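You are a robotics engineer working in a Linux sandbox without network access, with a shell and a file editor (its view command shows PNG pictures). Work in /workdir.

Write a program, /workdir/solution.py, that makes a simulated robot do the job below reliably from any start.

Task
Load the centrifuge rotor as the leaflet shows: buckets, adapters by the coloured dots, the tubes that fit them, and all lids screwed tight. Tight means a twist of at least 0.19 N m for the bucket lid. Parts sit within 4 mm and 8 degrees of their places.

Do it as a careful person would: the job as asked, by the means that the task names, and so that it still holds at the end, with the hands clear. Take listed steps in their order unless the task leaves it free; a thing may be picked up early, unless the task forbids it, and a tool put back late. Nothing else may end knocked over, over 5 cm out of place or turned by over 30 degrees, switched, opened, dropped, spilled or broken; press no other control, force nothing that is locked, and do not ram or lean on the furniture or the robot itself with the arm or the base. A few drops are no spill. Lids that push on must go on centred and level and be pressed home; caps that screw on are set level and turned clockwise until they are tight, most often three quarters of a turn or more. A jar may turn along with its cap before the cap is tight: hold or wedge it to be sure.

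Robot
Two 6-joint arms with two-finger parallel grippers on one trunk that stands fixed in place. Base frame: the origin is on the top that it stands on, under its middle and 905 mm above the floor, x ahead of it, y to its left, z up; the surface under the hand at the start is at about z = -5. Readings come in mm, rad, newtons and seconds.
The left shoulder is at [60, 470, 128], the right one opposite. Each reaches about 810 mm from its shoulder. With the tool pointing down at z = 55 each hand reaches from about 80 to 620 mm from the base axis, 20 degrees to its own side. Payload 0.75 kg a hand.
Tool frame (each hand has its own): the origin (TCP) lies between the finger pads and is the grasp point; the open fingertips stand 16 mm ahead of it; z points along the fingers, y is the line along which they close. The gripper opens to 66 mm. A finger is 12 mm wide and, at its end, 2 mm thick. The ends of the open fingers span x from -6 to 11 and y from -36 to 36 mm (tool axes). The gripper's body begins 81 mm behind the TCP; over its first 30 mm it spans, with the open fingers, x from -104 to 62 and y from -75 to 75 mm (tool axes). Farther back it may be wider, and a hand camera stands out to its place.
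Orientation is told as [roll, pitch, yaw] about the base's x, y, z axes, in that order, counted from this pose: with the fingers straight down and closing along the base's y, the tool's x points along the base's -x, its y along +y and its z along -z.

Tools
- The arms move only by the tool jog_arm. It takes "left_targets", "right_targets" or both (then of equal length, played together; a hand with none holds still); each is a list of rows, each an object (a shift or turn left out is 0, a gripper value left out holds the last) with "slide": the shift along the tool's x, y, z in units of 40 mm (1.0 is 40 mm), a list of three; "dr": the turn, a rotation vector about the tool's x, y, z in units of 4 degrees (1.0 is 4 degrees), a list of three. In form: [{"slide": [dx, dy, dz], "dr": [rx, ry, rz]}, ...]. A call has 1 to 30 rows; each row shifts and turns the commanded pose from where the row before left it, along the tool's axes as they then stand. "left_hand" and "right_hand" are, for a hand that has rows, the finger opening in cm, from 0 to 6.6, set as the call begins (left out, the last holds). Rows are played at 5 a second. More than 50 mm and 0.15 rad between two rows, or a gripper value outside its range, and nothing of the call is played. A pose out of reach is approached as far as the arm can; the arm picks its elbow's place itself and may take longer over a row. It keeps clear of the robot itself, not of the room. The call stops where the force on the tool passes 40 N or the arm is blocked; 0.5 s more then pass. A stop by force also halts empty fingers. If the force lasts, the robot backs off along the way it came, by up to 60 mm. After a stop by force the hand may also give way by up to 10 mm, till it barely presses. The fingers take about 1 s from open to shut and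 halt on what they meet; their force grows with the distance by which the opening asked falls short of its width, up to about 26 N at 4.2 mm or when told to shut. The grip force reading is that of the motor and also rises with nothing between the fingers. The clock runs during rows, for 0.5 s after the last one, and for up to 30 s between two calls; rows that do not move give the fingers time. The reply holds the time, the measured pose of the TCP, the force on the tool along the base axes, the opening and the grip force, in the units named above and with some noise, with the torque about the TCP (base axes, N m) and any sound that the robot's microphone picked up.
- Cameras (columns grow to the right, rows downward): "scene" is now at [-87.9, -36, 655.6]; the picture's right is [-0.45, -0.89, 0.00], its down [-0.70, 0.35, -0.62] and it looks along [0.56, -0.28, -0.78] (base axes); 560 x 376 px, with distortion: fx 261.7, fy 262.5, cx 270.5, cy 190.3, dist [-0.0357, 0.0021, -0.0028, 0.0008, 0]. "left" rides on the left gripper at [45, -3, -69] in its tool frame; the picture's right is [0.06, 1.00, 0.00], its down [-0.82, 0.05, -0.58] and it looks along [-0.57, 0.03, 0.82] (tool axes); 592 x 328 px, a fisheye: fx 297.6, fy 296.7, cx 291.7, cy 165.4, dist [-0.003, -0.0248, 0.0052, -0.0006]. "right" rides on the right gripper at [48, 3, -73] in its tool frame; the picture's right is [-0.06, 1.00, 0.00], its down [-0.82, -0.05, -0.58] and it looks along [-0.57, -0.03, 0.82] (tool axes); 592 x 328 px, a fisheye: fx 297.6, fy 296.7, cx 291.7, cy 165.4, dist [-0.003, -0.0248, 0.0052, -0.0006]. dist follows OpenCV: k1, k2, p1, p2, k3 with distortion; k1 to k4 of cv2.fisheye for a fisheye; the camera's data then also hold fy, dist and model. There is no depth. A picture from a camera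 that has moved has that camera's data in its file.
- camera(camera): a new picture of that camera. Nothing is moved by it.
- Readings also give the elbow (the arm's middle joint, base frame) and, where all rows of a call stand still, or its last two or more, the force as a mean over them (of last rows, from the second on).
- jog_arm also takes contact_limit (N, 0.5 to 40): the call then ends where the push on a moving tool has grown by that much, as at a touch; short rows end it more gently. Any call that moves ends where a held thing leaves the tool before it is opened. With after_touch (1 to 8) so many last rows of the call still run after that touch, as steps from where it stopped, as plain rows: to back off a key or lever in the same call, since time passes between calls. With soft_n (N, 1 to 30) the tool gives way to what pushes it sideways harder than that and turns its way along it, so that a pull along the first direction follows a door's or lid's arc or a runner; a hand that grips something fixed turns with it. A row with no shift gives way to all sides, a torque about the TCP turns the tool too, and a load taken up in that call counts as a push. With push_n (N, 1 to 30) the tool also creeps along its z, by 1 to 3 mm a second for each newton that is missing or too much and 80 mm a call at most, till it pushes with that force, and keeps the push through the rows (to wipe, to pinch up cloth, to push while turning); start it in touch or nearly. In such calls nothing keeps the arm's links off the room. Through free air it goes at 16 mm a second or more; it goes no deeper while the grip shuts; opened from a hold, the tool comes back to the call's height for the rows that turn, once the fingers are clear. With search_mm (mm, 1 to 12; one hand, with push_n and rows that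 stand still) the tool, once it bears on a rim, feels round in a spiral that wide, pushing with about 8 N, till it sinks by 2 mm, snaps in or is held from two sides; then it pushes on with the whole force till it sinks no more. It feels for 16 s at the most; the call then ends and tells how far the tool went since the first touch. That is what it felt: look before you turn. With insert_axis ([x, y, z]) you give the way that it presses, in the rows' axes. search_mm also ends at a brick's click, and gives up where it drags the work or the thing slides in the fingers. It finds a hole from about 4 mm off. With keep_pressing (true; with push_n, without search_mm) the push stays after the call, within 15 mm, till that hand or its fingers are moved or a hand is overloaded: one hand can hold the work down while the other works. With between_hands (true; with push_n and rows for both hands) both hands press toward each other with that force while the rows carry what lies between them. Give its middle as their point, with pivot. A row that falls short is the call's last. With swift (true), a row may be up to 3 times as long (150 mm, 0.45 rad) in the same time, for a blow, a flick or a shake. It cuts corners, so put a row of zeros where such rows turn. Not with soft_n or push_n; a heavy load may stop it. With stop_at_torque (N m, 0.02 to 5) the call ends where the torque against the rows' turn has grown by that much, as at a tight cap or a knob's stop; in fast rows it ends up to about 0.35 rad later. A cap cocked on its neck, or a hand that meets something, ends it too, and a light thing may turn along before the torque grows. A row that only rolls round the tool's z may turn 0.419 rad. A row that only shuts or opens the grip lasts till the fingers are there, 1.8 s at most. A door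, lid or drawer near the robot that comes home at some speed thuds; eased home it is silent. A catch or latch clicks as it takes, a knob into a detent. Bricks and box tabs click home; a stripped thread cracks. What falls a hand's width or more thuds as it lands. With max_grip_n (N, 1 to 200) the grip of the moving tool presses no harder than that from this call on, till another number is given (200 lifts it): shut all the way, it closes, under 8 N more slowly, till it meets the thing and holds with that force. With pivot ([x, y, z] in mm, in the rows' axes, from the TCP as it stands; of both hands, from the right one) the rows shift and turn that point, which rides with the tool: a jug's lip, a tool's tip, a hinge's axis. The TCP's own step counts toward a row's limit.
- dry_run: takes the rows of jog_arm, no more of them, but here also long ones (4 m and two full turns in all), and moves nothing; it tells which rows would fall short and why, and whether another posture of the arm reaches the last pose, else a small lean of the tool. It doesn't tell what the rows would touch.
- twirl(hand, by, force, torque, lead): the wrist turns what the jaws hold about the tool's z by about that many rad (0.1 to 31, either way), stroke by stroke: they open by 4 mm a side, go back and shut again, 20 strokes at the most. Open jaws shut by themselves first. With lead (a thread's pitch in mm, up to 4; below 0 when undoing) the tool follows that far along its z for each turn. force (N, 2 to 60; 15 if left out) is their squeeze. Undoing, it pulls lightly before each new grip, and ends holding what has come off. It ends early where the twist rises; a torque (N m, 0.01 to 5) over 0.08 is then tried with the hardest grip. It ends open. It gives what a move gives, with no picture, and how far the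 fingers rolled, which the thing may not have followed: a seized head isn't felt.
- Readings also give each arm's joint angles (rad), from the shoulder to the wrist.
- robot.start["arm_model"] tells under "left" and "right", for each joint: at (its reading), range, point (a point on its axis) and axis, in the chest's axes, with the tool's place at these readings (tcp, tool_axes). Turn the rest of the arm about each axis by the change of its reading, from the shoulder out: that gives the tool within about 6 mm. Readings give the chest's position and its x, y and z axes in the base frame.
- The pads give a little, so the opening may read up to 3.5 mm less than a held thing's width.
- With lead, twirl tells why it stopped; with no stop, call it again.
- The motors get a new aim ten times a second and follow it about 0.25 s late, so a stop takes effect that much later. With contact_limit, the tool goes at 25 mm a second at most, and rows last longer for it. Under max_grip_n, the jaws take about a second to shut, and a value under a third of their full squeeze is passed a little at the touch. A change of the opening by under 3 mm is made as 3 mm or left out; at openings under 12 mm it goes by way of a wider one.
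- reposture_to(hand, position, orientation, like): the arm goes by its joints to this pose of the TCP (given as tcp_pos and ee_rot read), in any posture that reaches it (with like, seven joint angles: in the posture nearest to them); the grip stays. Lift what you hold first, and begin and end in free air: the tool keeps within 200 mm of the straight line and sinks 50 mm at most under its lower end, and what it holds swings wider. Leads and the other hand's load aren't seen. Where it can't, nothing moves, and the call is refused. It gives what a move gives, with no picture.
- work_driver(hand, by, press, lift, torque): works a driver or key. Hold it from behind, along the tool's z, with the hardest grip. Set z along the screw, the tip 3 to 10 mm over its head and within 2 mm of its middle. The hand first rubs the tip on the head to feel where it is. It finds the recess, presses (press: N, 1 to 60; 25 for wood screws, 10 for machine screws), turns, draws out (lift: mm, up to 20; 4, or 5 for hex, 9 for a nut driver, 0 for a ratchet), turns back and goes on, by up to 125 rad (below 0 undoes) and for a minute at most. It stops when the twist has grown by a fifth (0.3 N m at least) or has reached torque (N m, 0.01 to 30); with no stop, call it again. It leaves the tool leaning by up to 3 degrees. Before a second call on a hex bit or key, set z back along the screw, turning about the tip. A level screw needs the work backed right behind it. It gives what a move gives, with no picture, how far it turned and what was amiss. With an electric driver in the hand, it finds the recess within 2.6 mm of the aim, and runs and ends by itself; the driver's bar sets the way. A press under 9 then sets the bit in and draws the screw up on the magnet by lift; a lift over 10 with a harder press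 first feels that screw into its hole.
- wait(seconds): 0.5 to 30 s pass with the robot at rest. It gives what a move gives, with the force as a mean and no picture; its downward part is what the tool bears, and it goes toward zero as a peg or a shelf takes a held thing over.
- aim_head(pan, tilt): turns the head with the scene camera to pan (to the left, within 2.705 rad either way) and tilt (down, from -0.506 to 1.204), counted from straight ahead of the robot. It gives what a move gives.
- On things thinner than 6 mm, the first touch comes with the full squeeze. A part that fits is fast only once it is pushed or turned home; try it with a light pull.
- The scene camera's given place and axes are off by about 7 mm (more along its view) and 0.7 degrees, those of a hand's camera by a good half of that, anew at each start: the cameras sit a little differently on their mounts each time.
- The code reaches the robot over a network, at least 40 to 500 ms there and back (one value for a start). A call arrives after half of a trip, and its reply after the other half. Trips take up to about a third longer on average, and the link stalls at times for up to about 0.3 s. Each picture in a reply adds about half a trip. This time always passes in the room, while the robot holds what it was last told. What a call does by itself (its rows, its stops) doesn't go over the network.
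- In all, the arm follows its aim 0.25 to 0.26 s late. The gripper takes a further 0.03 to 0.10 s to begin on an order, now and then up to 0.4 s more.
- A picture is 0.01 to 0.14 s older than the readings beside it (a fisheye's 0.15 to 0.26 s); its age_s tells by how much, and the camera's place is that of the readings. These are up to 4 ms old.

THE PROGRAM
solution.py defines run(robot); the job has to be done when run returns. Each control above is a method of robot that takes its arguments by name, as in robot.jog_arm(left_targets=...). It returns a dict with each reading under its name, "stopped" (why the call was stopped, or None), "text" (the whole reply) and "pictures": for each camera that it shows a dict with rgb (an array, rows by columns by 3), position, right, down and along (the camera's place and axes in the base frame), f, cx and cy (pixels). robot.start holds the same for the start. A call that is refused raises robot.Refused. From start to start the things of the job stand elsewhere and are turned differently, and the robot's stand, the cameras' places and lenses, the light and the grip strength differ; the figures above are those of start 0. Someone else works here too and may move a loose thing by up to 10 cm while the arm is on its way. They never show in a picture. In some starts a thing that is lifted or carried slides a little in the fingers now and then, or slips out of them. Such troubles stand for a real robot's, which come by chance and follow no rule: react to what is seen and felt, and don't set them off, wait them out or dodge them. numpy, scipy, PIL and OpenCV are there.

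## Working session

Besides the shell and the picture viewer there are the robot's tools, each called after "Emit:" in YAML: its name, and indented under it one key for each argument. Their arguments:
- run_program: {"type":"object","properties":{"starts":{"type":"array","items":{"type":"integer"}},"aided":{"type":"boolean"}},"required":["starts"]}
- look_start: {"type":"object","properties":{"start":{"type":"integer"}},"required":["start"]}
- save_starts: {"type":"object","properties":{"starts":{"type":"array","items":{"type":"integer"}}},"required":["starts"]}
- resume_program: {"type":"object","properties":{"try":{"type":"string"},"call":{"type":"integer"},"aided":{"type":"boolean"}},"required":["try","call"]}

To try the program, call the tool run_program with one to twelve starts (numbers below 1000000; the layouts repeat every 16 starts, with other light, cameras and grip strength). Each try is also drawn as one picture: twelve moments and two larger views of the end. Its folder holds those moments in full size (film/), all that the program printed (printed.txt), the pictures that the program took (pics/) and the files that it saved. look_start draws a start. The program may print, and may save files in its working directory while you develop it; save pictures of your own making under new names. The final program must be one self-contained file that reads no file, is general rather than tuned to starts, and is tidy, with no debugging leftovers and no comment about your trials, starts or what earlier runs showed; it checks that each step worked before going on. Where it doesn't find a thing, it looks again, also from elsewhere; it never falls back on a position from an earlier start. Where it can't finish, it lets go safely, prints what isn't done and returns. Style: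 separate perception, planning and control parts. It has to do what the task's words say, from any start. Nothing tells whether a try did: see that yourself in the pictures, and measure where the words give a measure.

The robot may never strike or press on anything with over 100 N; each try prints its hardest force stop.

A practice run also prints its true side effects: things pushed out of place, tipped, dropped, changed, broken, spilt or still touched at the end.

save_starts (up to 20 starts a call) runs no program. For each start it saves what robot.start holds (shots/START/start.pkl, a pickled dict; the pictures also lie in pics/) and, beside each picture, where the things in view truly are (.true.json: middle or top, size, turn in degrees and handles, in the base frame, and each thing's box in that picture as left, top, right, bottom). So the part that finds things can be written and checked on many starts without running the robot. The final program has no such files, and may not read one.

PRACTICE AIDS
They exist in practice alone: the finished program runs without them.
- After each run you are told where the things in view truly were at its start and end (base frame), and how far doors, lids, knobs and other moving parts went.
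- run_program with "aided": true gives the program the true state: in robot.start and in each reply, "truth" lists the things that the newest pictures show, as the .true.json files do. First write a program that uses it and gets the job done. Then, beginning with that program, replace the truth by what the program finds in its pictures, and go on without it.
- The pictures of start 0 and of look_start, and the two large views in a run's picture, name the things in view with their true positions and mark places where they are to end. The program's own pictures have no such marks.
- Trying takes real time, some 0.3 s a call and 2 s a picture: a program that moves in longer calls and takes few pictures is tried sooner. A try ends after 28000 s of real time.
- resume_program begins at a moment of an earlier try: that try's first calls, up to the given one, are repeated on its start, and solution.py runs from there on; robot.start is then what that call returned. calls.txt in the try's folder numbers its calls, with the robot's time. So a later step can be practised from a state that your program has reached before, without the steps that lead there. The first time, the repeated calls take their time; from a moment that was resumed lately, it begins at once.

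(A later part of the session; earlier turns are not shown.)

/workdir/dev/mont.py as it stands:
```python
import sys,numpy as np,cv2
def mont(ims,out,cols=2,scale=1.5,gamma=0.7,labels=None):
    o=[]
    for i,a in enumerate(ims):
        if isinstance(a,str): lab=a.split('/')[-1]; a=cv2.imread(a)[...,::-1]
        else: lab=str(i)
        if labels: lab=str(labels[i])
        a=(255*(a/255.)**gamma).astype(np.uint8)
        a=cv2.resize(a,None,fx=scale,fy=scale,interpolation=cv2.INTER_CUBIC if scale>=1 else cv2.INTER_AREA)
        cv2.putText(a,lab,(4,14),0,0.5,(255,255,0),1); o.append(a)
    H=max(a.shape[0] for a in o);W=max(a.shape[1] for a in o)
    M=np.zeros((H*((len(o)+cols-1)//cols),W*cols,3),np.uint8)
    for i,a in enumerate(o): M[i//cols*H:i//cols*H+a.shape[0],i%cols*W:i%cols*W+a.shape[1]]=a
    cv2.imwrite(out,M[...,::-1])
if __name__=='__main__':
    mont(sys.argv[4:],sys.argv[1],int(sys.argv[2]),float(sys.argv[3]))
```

```bash
cd /workdir && cat dev/mock.py dev/tr.sh dev/show.py dev/lib.py dev/mockall.sh; ls runs dev
```

```text
"""mock.py START... : kinematic stand-in for the robot, with perfect perception; runs solution.py (dev build)"""
import sys,os,pickle,json,glob,time
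import numpy as np
def one(start,events):
    d=f'/tmp/mock{start}';os.makedirs(d,exist_ok=True);os.chdir(d)
    import types;M=types.ModuleType('solm');sys.modules['solm']=M;G=M.__dict__
    exec(compile(open('/workdir/solution.py').read(),'solution.py','exec'),G);globals().update({k:v for k,v in G.items() if not k.startswith('__')})
    st=pickle.load(open(f'/workdir/shots/{start}/start.pkl','rb'));rng=np.random.default_rng(start)
    cache=f'/tmp/mock{start}/truth.pkl'
    if not os.path.exists(cache):
        T=json.load(open(glob.glob(f'/workdir/shots/{start}/pics/*scene*.true.json')[0]));T=T if isinstance(T,list) else T['things']
        b=[t for t in T if t['name']=='rotor bucket'];yaw=np.radians(b[0]['yaw']);yaw=(yaw+np.pi/4)%(np.pi/2)-np.pi/4
        LAY=[('bucket',0,170),('bucket',90,170),('bucket',0,270),('bucket',90,270),('lid',-90,170),('lid',-90,265),('lid',-45,360),('lid',45,360),('blue adapter',-61,-165),('yellow adapter',29,-165),('blue adapter',29,-245),('yellow adapter',-61,-245),('wide tube',-93,-335),('slim tube',-31,-335),('slim tube',31,-335),('wide tube',93,-335)]
        P=np.array([t['centre'][:2] for t in T if t['name'] in('rotor bucket','bucket lid','tube adapter')]);L=np.array([(rot_z(yaw)@[u,v,0])[:2] for _,u,v in LAY])
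        c=min((P[0]-l for l in L),key=lambda c:norm(P[:,None]-(L+c)).min(1).sum())
        pickle.dump([('rotor',make_pose(rot_z(yaw+np.pi/4),(*c,0)))]+[(k,make_pose(rot_z(yaw),(*(c+l),4*k.endswith('tube')))) for (k,_,_),l in zip(LAY,L)],open(cache,'wb'))
    class B: pass
    bodies=[]
    for k,p in pickle.load(open(cache,'rb')): b=B();b.kind,b.pose,b.turn=k,p,0;bodies.append(b)
    rotor=bodies[0]
    def floor(b,pose):
        if slant(pose)>0.5: return -1e9
        z=4*b.kind.endswith('tube')
        if norm(pose[:2,3]-rotor.pose[:2,3])<90: z={'bucket':12,'lid':85.5-3*b.turn/2/np.pi}.get(b.kind,16 if 'adapter' in b.kind else 22)
        return z
    class R:
        class Refused(Exception): pass
        def __init__(s):
            s.start=st;s.r={k:v for k,v in st.items() if k not in('pictures','truth')};s.q={};s.C={};s.held={};s.t=0;s.n=0
            for h in SHOULDERS:
                s.q[h]=backward(shift(*-SHOULDERS[h])@make_pose(Rotation.from_euler('xyz',st[h+'_ee_rot']).as_matrix()@DOWN,st[h+'_tcp_pos']));s.C[h]=forward(command_for(s.q[h],0));s.held[h]=None
        def tool(s,h): return shift(*SHOULDERS[h])@forward(s.q[h])
        def reply(s,stopped=None):
            s.n+=1
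            if s.n in events: events[s.n](s,bodies)
            for h in SHOULDERS:
                T=s.tool(h);s.r[h+'_tcp_pos']=T[:3,3].round(1);s.r[h+'_ee_rot']=Rotation.from_matrix(T[:3,:3]@DOWN).as_euler('xyz').round(3)
            s.r.update(time=s.t,stopped=stopped,text='');return dict(s.r)
        def camera(s,camera): s.n+=1;return dict(pictures={camera:st['pictures'][camera]},text='',stopped=None)
        def aim_head(s,pan,tilt): return s.reply()
        def wait(s,seconds): return s.reply()
        def jog_arm(s,**k):
            h='left' if 'left_targets' in k else 'right';rows=k[h+'_targets'];assert 1<=len(rows)<=30;json.dumps(k);s.t+=.7+.2*len(rows);stop=None
            if h+'_hand' in k:
                w=k[h+'_hand']*10;assert 0<=w<=66.01;b=s.held[h] and s.held[h][0]
                if b and w>HANDLING[b.kind].width:
                    s.held[h]=None
                    if slant(b.pose)<.5: b.pose=make_pose(rot_z(bearing(b.pose[:,0])),(*b.pose[:2,3],floor(b,b.pose)))
                elif not b:
                    for b in bodies[1:]:
                        p=apply(inverse(b.pose)@s.tool(h),[2,0,9])
                        if w<HANDLING[b.kind].width and norm(p[:2])<9 and 0<p[2]<SHAPES[b.kind].height and (not s.held[h] or HANDLING[b.kind].width>HANDLING[s.held[h][0].kind].width): s.held[h]=(b,inverse(s.tool(h))@b.pose)
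                s.r[h+'_grip_width']=HANDLING[s.held[h][0].kind].width if s.held[h] else w
            tq=0
            for r in rows:
                step=np.r_[np.array(r.get('slide',[0,0,0]))*40,np.radians(np.array(r.get('dr',[0,0,0]))*4)]
                if norm(step[:3])>50 or norm(step[3:])>.15: raise s.Refused('row too long')
                s.C[h]=s.C[h]@nudged(np.eye(4),step);sag,band=joint_give(s.q[h]);c=backward(s.C[h])+sag
                s.q[h]=np.clip(s.q[h],c-band*1.05,c+band*1.05)
                if s.held[h]:
                    b,rel=s.held[h];p=s.tool(h)@rel
                    if b.kind=='lid' and floor(b,p)>50 and p[2,3]<floor(b,p)+1.5: b.turn=min(b.turn-offset(p,b.pose)[5],9.45)
                    if p[2,3]<floor(b,p): s.q[h]=backward(shift(z=floor(b,p)-p[2,3])@forward(s.q[h]));p=s.tool(h)@rel
                    b.pose=p;tq0=s.r[h+'_wrist_torque'][2];tq=max(b.turn-8.85,0)*.8+.04
                    if tq-tq0>k.get('stop_at_torque',9): stop='torque';s.C[h]=forward(s.q[h]);break
            s.r[h+'_wrist_torque']=[0,0,tq];return s.reply(stop)
    robot=R()
    def vinit(self,picture,rig,reading,opening=None): self.rig,self.reading=rig,reading
    def observe(self,view,sought=()):
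        out={}
        for t in self.things:
            b=min((b for b in bodies if b.kind==t.kind),key=lambda b:norm(b.pose[:3,3]-t.pose[:3,3]));ok=norm(b.pose[:3,3]-t.pose[:3,3])<20 and slant(b.pose,t.pose)<.4
            out[t]=.9 if ok else .05
            if ok: t.pose=b.pose if t.kind in('rotor',) or (t.kind=='bucket' and t.pose[:3,0]@b.pose[:3,0]>0) else b.pose@spin(np.pi if t.kind=='bucket' else bearing((inverse(b.pose)@t.pose)[:,0]))
        return out
    def search(self,view,kind,spots,ignore=(),**k): return [b.pose for b in bodies if b.kind==kind and not any(t.kind==kind and t not in ignore and not t.lost and norm(t.pose[:3,3]-b.pose[:3,3])<15 for t in self.things)]
    View.__init__=vinit;World.observe=observe;World.search=search;World.aim_pins=lambda *a:None
    class NP: dump=staticmethod(lambda *a:None)
    G['_pk']=NP
    t0=time.time();G['run'](robot)
    print('start',start,'robot s %.0f'%robot.t,'cpu %.0f'%(time.time()-t0),'in rotor',sum(norm(b.pose[:2,3]-rotor.pose[:2,3])<90 for b in bodies[1:]),'turns',[round(float(b.turn),2) for b in bodies if b.kind=='lid'])
if __name__=='__main__':
    for s in sys.argv[1:]: one(int(s),{})
#!/bin/bash
# tr.sh RUN FROM TO : compact trace
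awk -v a=$2 -v b=$3 '$1>=a && $1<=b' /workdir/runs/$1/trace.txt | sed -E 's/ +/ /g; s/\[ /[/g; s/ \]/]/g; s/ sag \[.*//; s/est-true/e-t/; s/ q6 -?[0-9]+//' | sed -E '/obs [0-9]/ s/ (bu|li|bl|ye|wi|sl) [0-9.]+//g' | cut -c1-200
"""show.py RUN:N ... [crop=x0,y0,x1,y1] [s=scale] : picture and fitted overlay"""
exec(open('/workdir/dev/lib.py').read())
o=dict(a.split('=') for a in sys.argv[1:] if '=' in a);s=float(o.get('s',1.3));rows=[]
for a in sys.argv[1:]:
    if '=' in a: continue
    r,n=a.split(':');w,v,sought,T=load_obs(r,int(n))
    if 'pre' not in o: m=w.observe(v,sought);print(a,{t.kind:round(float(x),2) for t,x in m.items() if t in sought})
    A,B=plain(v,s),overlay(v,w,s)
    if 'crop' in o: x0,y0,x1,y1=[int(int(x)*s) for x in o['crop'].split(',')];A,B=A[y0:y1,x0:x1],B[y0:y1,x0:x1]
    rows.append(B if 'one' in o else np.hstack([A,B]))
k=int(o.get('cols',1));rows+=[0*rows[0]]*(-len(rows)%k)
save(np.vstack([np.hstack(rows[i:i+k]) for i in range(0,len(rows),k)]))
import glob,pickle,sys,time,json
for _f in sorted(glob.glob('/workdir/src/[a-z]_*.py')): exec(compile(open(_f).read(),_f,'exec'))
sys.path.insert(0,'/workdir/dev')
from mont import mont
np.set_printoptions(precision=2,suppress=True,linewidth=220)
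def given(p):
    u,_,v=np.linalg.svd(np.array([p['right'],p['down'],p['along']]).T);return make_pose(u@v,p['position'])
def readtool(r,h): return make_pose(Rotation.from_euler('xyz',r[h+'_ee_rot']).as_matrix()@DOWN,r[h+'_tcp_pos'])
def overlay(view,world,scale=1.6,gamma=.7):
    a=cv2.resize((255*(np.clip(view.image,0,255)/255.)**gamma).astype(np.uint8),None,fx=scale,fy=scale,interpolation=cv2.INTER_CUBIC)
    s=world._in_camera(view,np.zeros(len(world.covariance)))
    for t,o in world._outlines(view,s,world.things).items():
        for p in o.pixels: cv2.circle(a,tuple(np.round(((p+.5)*scale-.5)*16).astype(int).tolist()),10,(255,0,0),-1,cv2.LINE_AA,4)
    return a
def truth_of(s):
    T=json.load(open(glob.glob(f'/workdir/shots/{s}/pics/*scene*.true.json')[0]));return T if isinstance(T,list) else T.get('things',T)
NAME={'bucket':'rotor bucket','lid':'bucket lid','blue adapter':'tube adapter','yellow adapter':'tube adapter','wide tube':'wide culture tube','slim tube':'slim culture tube'}
def survey0(w,v):
    out=''
    for kind,n in WANTED.items():
        spots=grid(np.arange(180,500,8),np.arange(-480,480,8)) if kind=='rotor' else w.things[0].pose[:2,3]+grid(np.arange(-200,200,4),np.arange(-440,440,4))
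        P=w.search(v,kind,spots);out+=' %s %d'%(kind[:4],len(P))
        for p in P[:n]: t=w.add(kind,p);w.loosen_standing(t,20)
    return out
import types as _ty
_m=_ty.ModuleType('sol');_m.__dict__.update({k:v for k,v in globals().items() if isinstance(v,type)});sys.modules['sol']=_m
def load_obs(run,n):
    w,args,sought,truth=pickle.load(open(f'/workdir/runs/{run}/obs/%03d.pkl'%n,'rb'))
    for t in w.things: t.shape=SHAPES[t.kind]
    return w,View(*args),sought,truth
def plain(view,scale=1.6,gamma=.7): return cv2.resize((255*(np.clip(view.image,0,255)/255.)**gamma).astype(np.uint8),None,fx=scale,fy=scale,interpolation=cv2.INTER_CUBIC)
def save(a,name='/tmp/o.png'): cv2.imwrite(name,a[...,::-1])
#!/bin/bash
cd /workdir; export OMP_NUM_THREADS=1 OPENBLAS_NUM_THREADS=1
echo ${@:-0 1 2 3 4 5 6 7 8 10 11 12 13 14 15} | tr ' ' '\n' | xargs -P2 -I{} sh -c 'python3 dev/mock.py {} 2>&1 | grep -v "STOPPED torque" > /tmp/m{}.txt; (tail -6 /tmp/m{}.txt | grep -v "^calls"; grep "> take" /tmp/mock{}/trace.txt | sed -E "s/.*take (.)[a-z]+ (..)[a-z ]+ tilt (-?[0-9]+) cost [0-9.]+ slot (.).*/\1:\2\3>\4/" | tr "\n" " "; echo) > /tmp/mm{}.txt; cat /tmp/mm{}.txt'
dev:
base0.py
ctl0.py
e1.py
e2.py
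e3.py
e4.py
e5.py
fitfing.py
fitgeo.py
fitgeo2.py
fr1.py
fr2.py
fr3.py
fr4.py
fr5.py
fr6.py
harness.py
kin0.py
kinfit.py
kinfit2.py
lib.py
mk0.py
mock.py
mockall.sh
mont.py
prof1.py
show.py
slot.py
t_filter.py
t_plan.py
t_survey.py
tr.sh
v0.py
v1.py
x_fric.py
x_fric2.py

runs:
002_start1
003_start0
004_start0
004_start6
004_start8
005_start0
006_start0
007_start0
008_start0
008_start3
008_start5
008_start6
009_start0
010_start0
011_start0
012_start0
012_start3
012_start5
012_start6
013_start0
013_start3
013_start5
013_start6
```

```bash
cd /workdir && cat dev/harness.py && dev/tr.sh 013_start0 0 400 | tail -120
```

```text
# ---------------- development harness (not part of the final program)
import pickle as _pk, sys as _sys, types as _ty, time as _tm, base64 as _b64, zlib as _zl, os as _os, functools as _ft, traceback as _tb
np.set_printoptions(precision=1,suppress=True,linewidth=220)
_m=_ty.ModuleType('sol');_sys.modules['sol']=_m
for _k,_v in list(globals().items()):
    if isinstance(_v,type) and _v.__module__==Shape.__module__ and _k!='Shape': _v.__module__='sol';setattr(_m,_k,_v)
Shape.__module__='sol';_m.Shape=Shape
_NAME={'bucket':'rotor bucket','lid':'bucket lid','blue adapter':'tube adapter','yellow adapter':'tube adapter','wide tube':'wide culture tube','slim tube':'slim culture tube'}
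class _D: calls=0;depth=0;L=None;nv=0;truth={};log=[];t0=_tm.time()
_LOG=open('trace.txt','w',buffering=1)
def _p(*a):
    print('%4d'%_D.calls,'  '*_D.depth,*a,file=_LOG)
    if a[0] in('STOPPED','SOUND','SETBACK','NOTE'): print(_D.calls,*[str(x)[:110] for x in a])
def _true(t):
    T=[x for x in _D.L.link.readings.get('truth',[]) if x['name']==_NAME.get(t.kind)]
    if not T: return ''
    x=min(T,key=lambda x:norm(t.middle-x['centre']))
    return 'est-true %s tilt %.1f/%s yaw %.0f'%(t.middle-x['centre'],np.degrees(slant(t.pose)),x['tilt'],(np.degrees(bearing(t.pose[:,0]))-x['yaw']+90)%180-90 if t.kind=='bucket' else x['yaw'])
_call=Link.call
def _c(self,name,**k):
    r=_call(self,name,**k);_D.calls+=1
    _D.log.append((_D.calls,name,k,{a:b for a,b in r.items() if a!='pictures'}))
    if r.get('stopped'): _p('STOPPED',r['stopped'])
    for l in r['text'].split('\n'):
        if 'sound' in l or 'heard' in l: _p('SOUND',l)
    return r
Link.call=_c
Link.__getstate__=lambda s:dict(readings={k:v for k,v in s.readings.items() if k!='pictures'})
_vi=View.__init__
def _v(self,picture,rig,reading,opening=None): _vi(self,picture,rig,reading,opening);self.args=(picture,rig,reading,opening)
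View.__init__=_v
_ob=World.observe
def _o(self,view,sought=()):
    _D.nv+=1;_os.makedirs('obs',exist_ok=True);_pk.dump((self,view.args,list(sought),_D.L.link.readings.get('truth')),open('obs/%03d.pkl'%_D.nv,'wb'))
    b={t:t.pose for t in sought};m=_ob(self,view,sought)
    _p('obs %d'%_D.nv,' '.join('%s%s %.2f'%(t.kind[:2],'*'*(t in sought),x) for t,x in m.items()),'sag',view.rig.values[18:21])
    for t in sought: d=offset(t.pose,b[t]);_p('   ',t.kind,'moved',d[:3],np.degrees(d[3:]),'at',t.pose[:3,3],_true(t))
    return m
World.observe=_o
_at=Arm.attempt
def _a(self,poses,**k):
    r=_at(self,poses,**k);e=offset(self.tool,poses[-1]);_D.log.append((_D.calls,'ctl',self.side,[self.rig.joints(p) for p in poses],self.joints,self.drag))
    _p('go',self.side[0],len(poses),self.tool[:3,3],'err',e[:3],np.degrees(e[3:]),'q6 %.0f'%np.degrees(self.joints[5]),'F',self.reading('wrist_force'),'Tz %.2f w %.1f'%(self.reading('wrist_torque')[2],self.opening),*(('foot %.1f'%self.load.pose[2,3],_true(self.load)) if self.load else ()));return r
Arm.attempt=_a
def _trace(name):
    f=getattr(Loader,name)
    def g(self,*a,**k):
        _D.L=self;mv=[x for x in a if isinstance(x,Move)]
        if name=='advance':
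            _os.makedirs('state',exist_ok=True);_pk.dump((self,_D.calls),open('state/%04d.pkl'%_D.calls,'wb'))
        _p('>',name,*(['%s %s tilt %.0f cost %.2f slot %s'%(m.side,m.part.kind,np.degrees(m.tilt),m.cost,m.slot.quarter if m.slot else m.spot[:2,3]) for m in mv] if name=='take' else []),*(['t=%.0f wall %.0f'%(self.link.readings['time'],_tm.time()-_D.t0)] if name=='advance' else []));_D.depth+=1
        try:
            r=f(self,*a,**k)
            if name=='inspect_slot':
                for t in a[1].parts: _p('slot',t.kind,(inverse(a[1].frame)@t.pose)[:3,3],_true(t))
            return r
        except (Setback,Unfinished) as e:
            if not hasattr(e,'told'): e.told=1;_p('SETBACK',e)
            raise
        finally: _D.depth-=1
    setattr(Loader,name,g)
for _n in 'prepare survey calibrate advance take insert set_down put_lid tighten line_up inspect_slot recover find_again final_check'.split():
    if hasattr(Loader,_n): _trace(_n)
_run=run
def run(robot):
    if _STATE:
        def init(self,robot):
            L,_D.calls=_pk.loads(_zl.decompress(_b64.b64decode(_STATE)));self.__dict__.update(L.__dict__);self.link.robot=robot;_D.L=self
        Loader.__init__=init;Loader.prepare=lambda s:None
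    try: _run(robot)
    except Exception: print(_tb.format_exc())
    finally: _pk.dump(_D.log,open('log.pkl','wb'));print('calls',_D.calls,'wall',round(_tm.time()-_D.t0))
 168 > inspect_slot
 169 obs 53 ro 0.94 bl* 0.69
 169 blue adapter moved [-0.6 -0.3 -0.2] [-0.6 0.3 0.] at [380.9 -294.5 16.1] e-t [13.8 -0.4 1.1] tilt 0.2/0 yaw -66
 169 slot bucket [-0.6 0.8 12.2] e-t [13.2 -0.4 1.3] tilt 0.9/0 yaw 1
 169 slot blue adapter [0.4 0.6 16.1] e-t [13.8 -0.4 1.1] tilt 0.2/0 yaw -66
 169 > advance t=286 wall 305
 169 > take right yellow adapter tilt 0 cost 0.00 slot 3
 170 go r 13 [291.3 -501.2 149.3] err [-0.7 -0.4 0.5] [-0.1 0.3 0.] F [11.4 0.5 0.3] Tz -0.02 w 61.6
 171 obs 54 ro 0.96 ye* 0.86
 171 yellow adapter moved [0. -1. 0.] [0. -0. 0.] at [290.1 -501.3 -0.2] e-t [16.1 -2.3 0.8] tilt 0.0/0 yaw -85
 172 go r 5 [291.9 -503.1 115.2] err [-0.1 -1.3 -0.6] [0. 0.1 0.] F [-1.3 -0.3 5.3] Tz -0.08 w 61.6
 173 obs 55 ro 0.99 ye* 0.83
 173 yellow adapter moved [0. -0.3 0.] [-0. 0. -0.] at [290.2 -501.5 -0.2] e-t [16.2 -2.5 0.8] tilt 0.0/0 yaw -85
 174 go r 5 [292.3 -500.9 93.9] err [0.2 1.1 0.] [-0.1 0.2 -0.1] F [0. -0.3 7.3] Tz -0.02 w 61.6
 176 go r 4 [292.2 -501.4 118.5] err [0.1 -0.5 -0.1] [0.1 -0.3 0.2] F [2.6 0. -8.8] Tz 0.05 w 41.7 foot 24.7 e-t [15.5 -2.9 0.7] tilt 0.3/1 yaw -85
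 177 obs 56 ro 0.99 ye* 0.73
 177 yellow adapter moved [0.2 0. 0.9] [-0.6 -0.1 0.] at [290.9 -501.8 25.6] e-t [15.5 -2.4 1.6] tilt 0.6/1 yaw -85
 177 > insert
 178 go r 13 [290.7 -296.5 204.9] err [0.6 -1.2 0.4] [-0.2 -0.1 -0.3] F [-7. -6.7 -6.9] Tz 0.00 w 41.7 foot 112.2 e-t [14.1 -2.4 2.1] tilt 3.8/4 yaw -35
 178 > line_up
 179 go r 2 [289.3 -294.8 195.1] err [-0.4 1. 0.1] [-0. 0.2 0.3] F [-0.4 -0.1 4.3] Tz 0.01 w 41.7 foot 102.4 e-t [14.5 -1.6 1.3] tilt 3.9/4 yaw -35
 180 obs 57 ro 0.99 ye* 0.76
 180 yellow adapter moved [-0.4 -0.3 0.1] [-0.4 -0. 0.] at [283. -301. 102.5] e-t [14.1 -1.6 1.4] tilt 4.1/4 yaw -35
 181 go r 2 [290. -296.3 184.1] err [0.4 -0. -1.1] [-0.1 0. 0.3] F [2.8 2.8 2.9] Tz -0.01 w 41.7 foot 91.7 e-t [14.1 -2.1 1.6] tilt 3.9/4 yaw -35
 182 go r 2 [289.7 -296.9 178.1] err [0.5 -0.3 0.9] [-0.1 -0.2 -0.4] F [1.3 0.5 3.2] Tz 0.00 w 41.7 foot 85.7 e-t [13.9 -1.6 1.6] tilt 3.7/4 yaw -35
 183 go r 3 [288.9 -296.8 167.3] err [0.1 0.4 0.1] [-0.1 -0.1 -0.2] F [0.3 -0.1 3.5] Tz -0.06 w 41.7 foot 74.9 e-t [14. -1.5 1.8] tilt 3.7/4 yaw -35
 184 go r 7 [287.5 -298. 138.4] err [0. 0.6 1.1] [-0.2 -0.2 -0.2] F [-0.7 -1. 5.6] Tz -0.04 w 41.7 foot 45.9 e-t [12.7 -1.8 1.8] tilt 3.7/3 yaw -36
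 185 go r 5 [286.8 -298.9 117.5] err [0.3 0.7 1.1] [0.1 0.1 -0.2] F [-0.2 0. 4.2] Tz 0.04 w 41.7 foot 25.1 e-t [12.7 -2.5 2.] tilt 3.8/2 yaw -36
 186 go r 3 [287.6 -300.4 109.1] err [1.5 -0.4 2.2] [-0.1 -0.2 -0.4] F [2.1 1. 15.2] Tz -0.05 w 41.7 foot 16.6 e-t [12.8 -2.1 1.5] tilt 3.7/1 yaw -36
 188 go r 6 [289.5 -298.9 149.7] err [0.1 0.2 2.] [0.1 -0. 0.1] F [1.7 0.6 -7.1] Tz -0.05 w 61.6
 188 > inspect_slot
 189 obs 58 ro 0.98 ye* 0.80
 189 yellow adapter moved [0.8 0.4 0.1] [1.6 -1.2 -0.] at [282.7 -305.9 16.] e-t [12.7 -2. 1.] tilt 1.8/0 yaw -36
 189 slot bucket [4.9 -1.7 11.8] e-t [11.7 -2.1 0.9] tilt 3.8/0 yaw 1
 189 slot yellow adapter [3.1 0.5 15.9] e-t [12.7 -2. 1.] tilt 1.8/0 yaw -36
 189 > advance t=318 wall 349
 189 > take right blue adapter tilt 0 cost 0.00 slot 2
 190 go r 12 [383.4 -494.7 150.] err [1.2 -1.3 0.9] [-0.2 -0.2 0.1] F [-10.5 1.7 -2.7] Tz -0.04 w 61.6
 191 obs 59 ro 0.95 bl* 0.80
 191 blue adapter moved [-0.6 0.6 -0.] [-0. 0. 0.] at [379.6 -492.7 0.] e-t [15.6 -0.7 1.] tilt 0.0/0 yaw -85
 192 go r 5 [381.3 -492.6 116.5] err [-0.3 0.2 0.5] [-0. -0.1 -0.2] F [0.2 -1.1 6.] Tz -0.01 w 61.6
 193 obs 60 ro 0.94 bl* 0.77
 193 blue adapter moved [0.1 -0.1 -0.] [-0. 0. 0.] at [379.7 -492.8 -0.] e-t [15.7 -0.8 1.] tilt 0.0/0 yaw -85
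 194 go r 5 [381.2 -492.5 94.6] err [-0.6 0.4 0.6] [-0. 0. 0.2] F [1. -0.2 5.2] Tz -0.06 w 61.6
 196 go r 4 [381.5 -492.4 118.9] err [0.5 0.2 0.1] [0.1 0.2 0.1] F [3.3 0.6 -8.6] Tz 0.01 w 42.1 foot 25.1 e-t [15.1 -0.6 1.1] tilt 0.2/0 yaw -85
 197 obs 61 ro 0.92 bl* 0.75
 197 blue adapter moved [0.1 -0.1 0.2] [-0.2 -0.1 0.1] at [379.9 -492.6 25.3] e-t [15. -0.6 1.3] tilt 0.2/0 yaw -85
 197 > insert
 198 go r 17 [277.3 -206.5 208.4] err [-0.6 -0.3 2.3] [0.2 0.1 -0.2] F [-5.6 -8.9 -4.8] Tz -0.01 w 42.1 foot 114.5 e-t [13.3 -1.1 1.5] tilt 0.6/0 yaw -34
 198 > line_up
 199 go r 3 [278.2 -205.5 196.4] err [0.3 0.6 -0.2] [-0.2 -0.3 -0.2] F [0.3 -0.6 4.3] Tz 0.00 w 42.1 foot 102.5 e-t [13.5 -1.5 1.5] tilt 0.3/0 yaw -34
 200 obs 62 ro 0.97 bl* 0.69
 200 blue adapter moved [-0.4 -0.3 0.2] [-0.2 0.1 0.] at [277.3 -206.7 102.8] e-t [13.2 -1.6 1.8] tilt 0.1/0 yaw -34
 201 go r 2 [278.1 -205.2 186.6] err [0.1 0.8 -0.4] [0.2 -0.1 0.3] F [0.4 0.6 1.3] Tz 0.00 w 42.1 foot 92.9 e-t [13.1 -1.8 1.9] tilt 0.5/1 yaw -34
 202 go r 3 [277.3 -205.8 205.6] err [-0.6 0.3 -0.4] [-0.1 0.2 0.] F [0.8 2.3 -7.6] Tz 0.04 w 42.1 foot 111.9 e-t [13.1 -1.7 0.9] tilt 0.3/0 yaw -34
 203 go r 2 [277.8 -206.4 196.4] err [-0.1 -0.3 -0.1] [0.2 -0. -0.1] F [6.9 9.8 3.1] Tz -0.09 w 42.1 foot 102.7 e-t [13.8 -2.1 1.7] tilt 0.4/1 yaw -34
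 204 obs 63 ro 0.98 bl* 0.71
 204 blue adapter moved [-0.3 -0.2 0.1] [-0. -0. -0.] at [276.4 -206.9 102.8] e-t [13.5 -2.3 1.7] tilt 0.4/1 yaw -34
 205 go r 2 [278.4 -206.5 188.1] err [0.5 -0.5 1.1] [0. -0.2 -0.1] F [0.5 0.7 5.3] Tz 0.04 w 42.1 foot 94.4 e-t [12.4 -2.4 1.4] tilt 0.3/0 yaw -34
 206 go r 2 [277.2 -205.5 179.1] err [-0.7 0.5 0.2] [-0.1 -0.1 -0.2] F [0.8 -0.7 5.1] Tz -0.01 w 42.1 foot 85.5 e-t [13.2 -1.4 1.5] tilt 0.2/0 yaw -34
 207 go r 3 [277.5 -204.9 169.4] err [-0.4 1. 0.5] [-0.1 -0.1 -0.2] F [-0.1 1.1 5.5] Tz -0.02 w 42.1 foot 75.8 e-t [13.4 -1.8 1.8] tilt 0.2/0 yaw -34
 208 go r 7 [278. -204.8 138.7] err [0.1 0.9 -0.2] [-0. -0.1 -0.2] F [1. 0.7 4.] Tz -0.02 w 42.1 foot 45.1 e-t [12.9 -0.7 2.1] tilt 0.2/0 yaw -34
 209 go r 5 [278. -205.8 118.1] err [0.2 -0.1 0.1] [0. -0.2 -0.3] F [0. 1.3 5.2] Tz -0.02 w 42.1 foot 24.5 e-t [13.1 -1.6 1.5] tilt 0.3/0 yaw -34
 210 go r 2 [278.2 -205.2 110.] err [0.4 0.4 1.5] [-0.1 -0.1 -0.1] F [2.2 -0.1 9.5] Tz -0.10 w 42.1 foot 16.3 e-t [13.2 -1.1 1.3] tilt 0.2/0 yaw -34
 212 go r 5 [278.3 -205.3 151.2] err [0. 0.4 2.1] [0.3 -0.1 -0.] F [0.8 -0.1 -7.] Tz 0.01 w 62.0
 212 > inspect_slot
 213 obs 64 ro 0.96 bl* 0.72
 213 blue adapter moved [-0.2 -0.5 -0.] [-0.3 0.1 -0.] at [277.1 -206.5 16.3] e-t [13.1 -1.4 1.3] tilt 0.1/0 yaw -34
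 213 slot bucket [-0.5 -1.3 12.1] e-t [13.7 -1.8 1.3] tilt 0.4/0 yaw 1
 213 slot blue adapter [-0.4 -1.6 16.1] e-t [13.1 -1.4 1.3] tilt 0.1/0 yaw -34
 213 > advance t=356 wall 397
 213 > take right wide tube tilt 0 cost 0.00 slot 0
 214 go r 20 [266.7 -598.3 177.5] err [0.4 -0.4 0.2] [0.1 -0.2 -0.3] F [-4.7 4.2 -2.8] Tz 0.02 w 54.2
 215 obs 65 wi* 0.96
 215 wide tube moved [-1.1 0.8 0.] [-0.7 0.6 0.3] at [264.2 -592.4 3.8] e-t [15.6 -0.8 1.1] tilt 0.6/0 yaw -85
 216 go r 5 [266. -594. 144.4] err [-0.8 0.7 0.1] [-0.1 -0.1 0.2] F [-1.2 -0.2 5.4] Tz -0.05 w 54.2
 217 obs 66 wi* 0.94
 217 wide tube moved [-0.3 -0.1 0.] [-0. 0.2 0.1] at [263.9 -592.5 3.9] e-t [15.5 -0.9 1.1] tilt 0.7/0 yaw -85
 218 go r 5 [267.4 -594.9 122.8] err [0.6 -0.4 0.5] [0.1 0.1 0.1] F [-0.5 0. 6.5] Tz -0.02 w 54.2
 220 go r 8 [266.9 -594.5 171.7] err [-0.2 0.3 -0.7] [0.3 0.3 0.2] F [3.3 -1. -7.4] Tz -0.01 w 32.0 foot 53.2 e-t [15. -1.3 0.4] tilt 1.2/0 yaw -85
 221 obs 67 wi* 0.67
 221 wide tube moved [15.2 -9.8 1.8] [-5.4 -8.5 0.6] at [278.2 -601.4 55.] e-t [21.7 -5.7 1.6] tilt 8.9/0 yaw -85
 221 > insert
 222 go r 18 [383. -291. 246.4] err [-0.2 0.4 1.1] [0.3 -0.5 -0.1] F [-11.5 -8.5 -9.2] Tz 0.00 w 32.0 foot 129.0 e-t [20.1 4.3 0.2] tilt 1.1/9 yaw -14
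 222 > line_up
 223 go r 3 [383.6 -291.8 234.2] err [0.3 -0.5 -1.6] [-0.1 0. -0.1] F [-3.4 -2.3 0.1] Tz -0.04 w 32.0 foot 116.8 e-t [19.2 4. 1.1] tilt 0.6/9 yaw -14
 224 obs 68 ro 1.00 wi* 0.84
 224 wide tube moved [3.1 0.9 1.3] [0.5 -1.8 -0.4] at [383.8 -294.2 118.1] e-t [20.5 4.5 2.3] tilt 2.4/9 yaw -14
 225 go r 2 [382.7 -291.3 224.6] err [-1.3 -0.2 -0.8] [-0.2 0.5 -0.2] F [-4.5 -1.6 -0.6] Tz 0.03 w 32.0 foot 108.2 e-t [21.2 4.3 1.5] tilt 0.2/11 yaw -14
 226 go r 3 [384.9 -291.8 245.3] err [1.1 -0.7 1.] [-0.2 -0.2 0.3] F [-8.5 -4.8 -8.1] Tz 0.00 w 32.0 foot 128.9 e-t [21.2 4.7 2.2] tilt 0.8/11 yaw -14
 227 go r 3 [385.1 -291.4 235.] err [1.2 -0.3 0.2] [-0.1 -0.1 -0.3] F [14.1 7.5 5.2] Tz -0.03 w 32.0 foot 118.6 e-t [21.2 4.2 1.9] tilt 0.7/11 yaw -14
 228 obs 69 ro 1.00 wi* 0.85
 228 wide tube moved [2.7 -1. 0.1] [-0.5 -1.6 -0.7] at [384.6 -295.8 118.8] e-t [22.3 3.8 2.] tilt 2.4/11 yaw -14
 229 go r 2 [384. -290.9 224.3] err [-0.3 0.3 -0.9] [0.1 -0. 0.2] F [-0.7 0.3 4.1] Tz -0.02 w 32.0 foot 108.0 e-t [21.8 4.1 1.3] tilt 0.6/12 yaw -14
 230 go r 2 [384.6 -290.1 220.6] err [0.2 1.1 3.5] [0.3 -0.3 0.2] F [12.7 6.7 17.3] Tz 0.00 w 32.0 foot 104.4 e-t [24.7 6.1 0.6] tilt 1.0/15 yaw -14
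 231 go r 4 [383.8 -291. 244.3] err [-0.3 0.2 0.2] [0.1 -0. 0.3] F [-12.2 -6.6 -7.8] Tz 0.00 w 32.0 foot 128.1 e-t [24.6 5.9 0.4] tilt 0.6/16 yaw -14
 231 > line_up
 232 go r 2 [384.3 -291.8 234.] err [0.1 -0.6 -0.6] [-0. 0.1 -0.1] F [3.7 2.6 5.5] Tz 0.01 w 32.0 foot 117.8 e-t [25. 6.1 0.1] tilt 0.5/16 yaw -14
 233 obs 70 ro 0.97 wi* 0.85
 233 wide tube moved [0.7 0.5 -0.7] [0.2 -0.1 0.1] at [381.1 -294.5 117.1] e-t [25.5 6.3 -0.6] tilt 0.6/16 yaw -14
 234 go r 2 [383.8 -291. 224.5] err [-0.4 0.2 -1.3] [-0. 0.1 0.1] F [4.2 2.8 4.7] Tz -0.03 w 32.0 foot 107.7 e-t [25.6 5.8 -0.1] tilt 0.5/16 yaw -14
 235 go r 2 [384. -290.6 218.1] err [-0.3 0.7 0.4] [0.1 -0.1 0.1] F [4. 2.5 4.4] Tz -0.04 w 32.0 foot 101.3 e-t [24.9 6.4 -0.5] tilt 0.7/16 yaw -14
 236 go r 3 [383.2 -290.9 208.9] err [-1.2 0.3 1.1] [0. 0.3 0.2] F [-0.2 1.6 8.2] Tz -0.04 w 32.0 foot 92.1 e-t [26.8 8. -0.7] tilt 0.3/18 yaw -14
 237 go r 8 [383.6 -292.3 174.2] err [-1. -1.1 1.5] [-0.1 0.4 0.] F [-0.6 -0.1 6.7] Tz 0.00 w 32.0 foot 57.5 e-t [34.1 13.5 -5.3] tilt 0.2/30 yaw -15
 238 go r 6 [383.1 -292. 150.5] err [-1.9 -0.7 3.7] [-0. -0.2 -0.] F [-0.9 -1.2 10.8] Tz -0.03 w 32.0 foot 33.7 e-t [45.1 19.9 -14.1] tilt 0.7/47 yaw -21
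 239 go r 14 [383.8 -290.4 245.6] err [-0.2 0.9 0.8] [-0. -0. 0.4] F [-11.9 -7. -8.1] Tz 0.00 w 32.0 foot 128.8 e-t [44.7 19.4 -14.] tilt 0.6/47 yaw -21
 239 > line_up
 240 go r 3 [384.4 -291.3 234.1] err [0.3 -0.1 -1.2] [-0. 0.2 -0.1] F [14.6 8.2 4.4] Tz -0.05 w 32.0 foot 117.3 e-t [44.1 19.5 -15.5] tilt 0.4/47 yaw -21
 241 obs 71 ro 0.86 wi* 0.54
 241 wide tube moved [5.2 4.2 1.9] [1.8 -2.1 0.4] at [385.7 -290.3 119.2] e-t [47.3 22. -13.7] tilt 3.0/47 yaw -21
 242 go r 3 [382.3 -291.1 223.7] err [-0.6 0.6 -0.2] [-0.2 0. -0.1] F [-0.6 -1.6 1.2] Tz 0.03 w 32.0 foot 108.8 e-t [47.4 22.1 -15.] tilt 0.6/50 yaw -23
 243 go r 2 [383.8 -292.1 214.8] err [0.8 -0.3 -1.1] [-0.1 -0.2 -0.1] F [5.6 4.6 4.9] Tz -0.04 w 32.0 foot 99.8 e-t [47.2 21.2 -15.] tilt 0.8/50 yaw -23
 244 go r 2 [383.5 -291. 206.7] err [0.3 0.8 0.8] [0.4 -0.1 -0.1] F [4.3 2.3 4.] Tz -0.03 w 32.0 foot 91.7 e-t [47.7 21.8 -14.] tilt 0.8/50 yaw -22
 245 go r 8 [384.2 -292.4 171.2] err [0.7 -0.7 0.3] [0.1 -0.2 -0.1] F [1.3 0.3 4.2] Tz -0.06 w 32.0 foot 56.2 e-t [47.5 22. -14.6] tilt 0.8/50 yaw -22
 246 go r 6 [383.2 -291.7 147.2] err [-0.6 0.1 2.3] [-0.2 0.1 0.2] F [1.6 -0.2 10.5] Tz -0.05 w 32.0 foot 32.2 e-t [47.2 21.5 -14.5] tilt 0.5/51 yaw -23
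 247 go r 3 [383. -292. 139.6] err [-0.8 -0.2 4.2] [0.2 -0.3 0.3] F [-1.1 0. 11.3] Tz 0.00 w 32.0 foot 24.6 e-t [52.4 25.6 -23.2] tilt 0.9/61 yaw -30
 248 go r 15 [382.6 -291.7 243.] err [-0.1 0.1 0.1] [0.2 -0.1 0.] F [-12.4 -7.1 -7.5] Tz 0.04 w 32.0 foot 128.0 e-t [51.8 24.9 -23.8] tilt 0.7/62 yaw -30
 248 SETBACK the wide tube does not go in
 248 > recover
 248 SETBACK holding
```

View /workdir/start0/pics/000_scene.png

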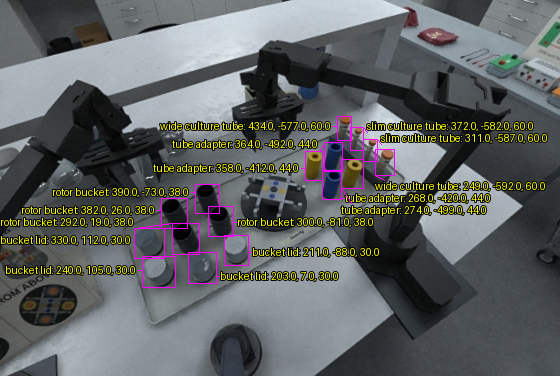

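```bash
cd /workdir && grep -n "obs .*\(wi\*\|sl\*\)" runs/013_start3/trace.txt | cut -c1-100; python3 dev/show.py 013_start0:66 013_start0:67 013_start0:68 013_start0:71 pre=1 s=1.5
```

```text
320: 223      obs 67 wi 0.82 sl* 0.95 sl 1.00 sag [ 0.1 -0.3  0.1]
323: 225      obs 68 wi 0.83 sl* 0.88 sl 0.99 sag [ 0.1 -0.4  0.1]
327: 229      obs 69 sl* 0.80 sl 1.00 sag [ 0.2 -0.1  0.1]
333: 232        obs 70 ro 1.00 bl 0.79 ye 0.81 sl* 0.79 bu 0.27 li 0.83 li 0.81 li 0.75 sag [-0.1 -0
338: 236        obs 71 ro 1.00 bl 0.76 ye 0.74 sl* 0.81 bu 0.25 li 0.83 li 0.84 li 0.66 sag [-0.2 -0
348: 245        obs 72 ro 1.00 bl 0.71 ye 0.73 sl* 0.94 bu 0.44 li 0.77 li 0.93 li 0.78 sag [-0.  -0
356: 247      obs 73 wi* 0.94 sag [-0.   0.  -0.1]
359: 249      obs 74 wi* 0.86 sag [ 0.  -0.  -0.1]
363: 253      obs 75 wi* 0.76 sag [0. 0. 0.]
369: 256        obs 76 ro 0.99 bl 0.22 bl 0.79 ye 0.68 wi 0.87 wi* 0.78 sl 0.94 bu 0.40 bu 0.41 bu 0
379: 264        obs 77 ro 0.86 bl 0.33 bl 0.80 ye 0.71 wi 0.87 wi* 0.48 sl 0.93 bu 0.25 bu 0.36 bu 0
384: 268        obs 78 ro 0.82 bl 0.23 bl 0.83 ye 0.68 wi 0.89 wi* 0.43 sl 0.92 bu 0.29 bu 0.38 bu 0
394: 276        obs 79 ro 0.82 bl 0.19 bl 0.87 ye 0.73 wi 0.87 wi* 0.52 sl 0.92 bu 0.25 bu 0.43 bu 0
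399: 280        obs 80 ro 0.83 bl 0.17 bl 0.82 ye 0.70 wi 0.86 wi* 0.53 sl 1.00 bu 0.11 bu 0.33 bu 0
```

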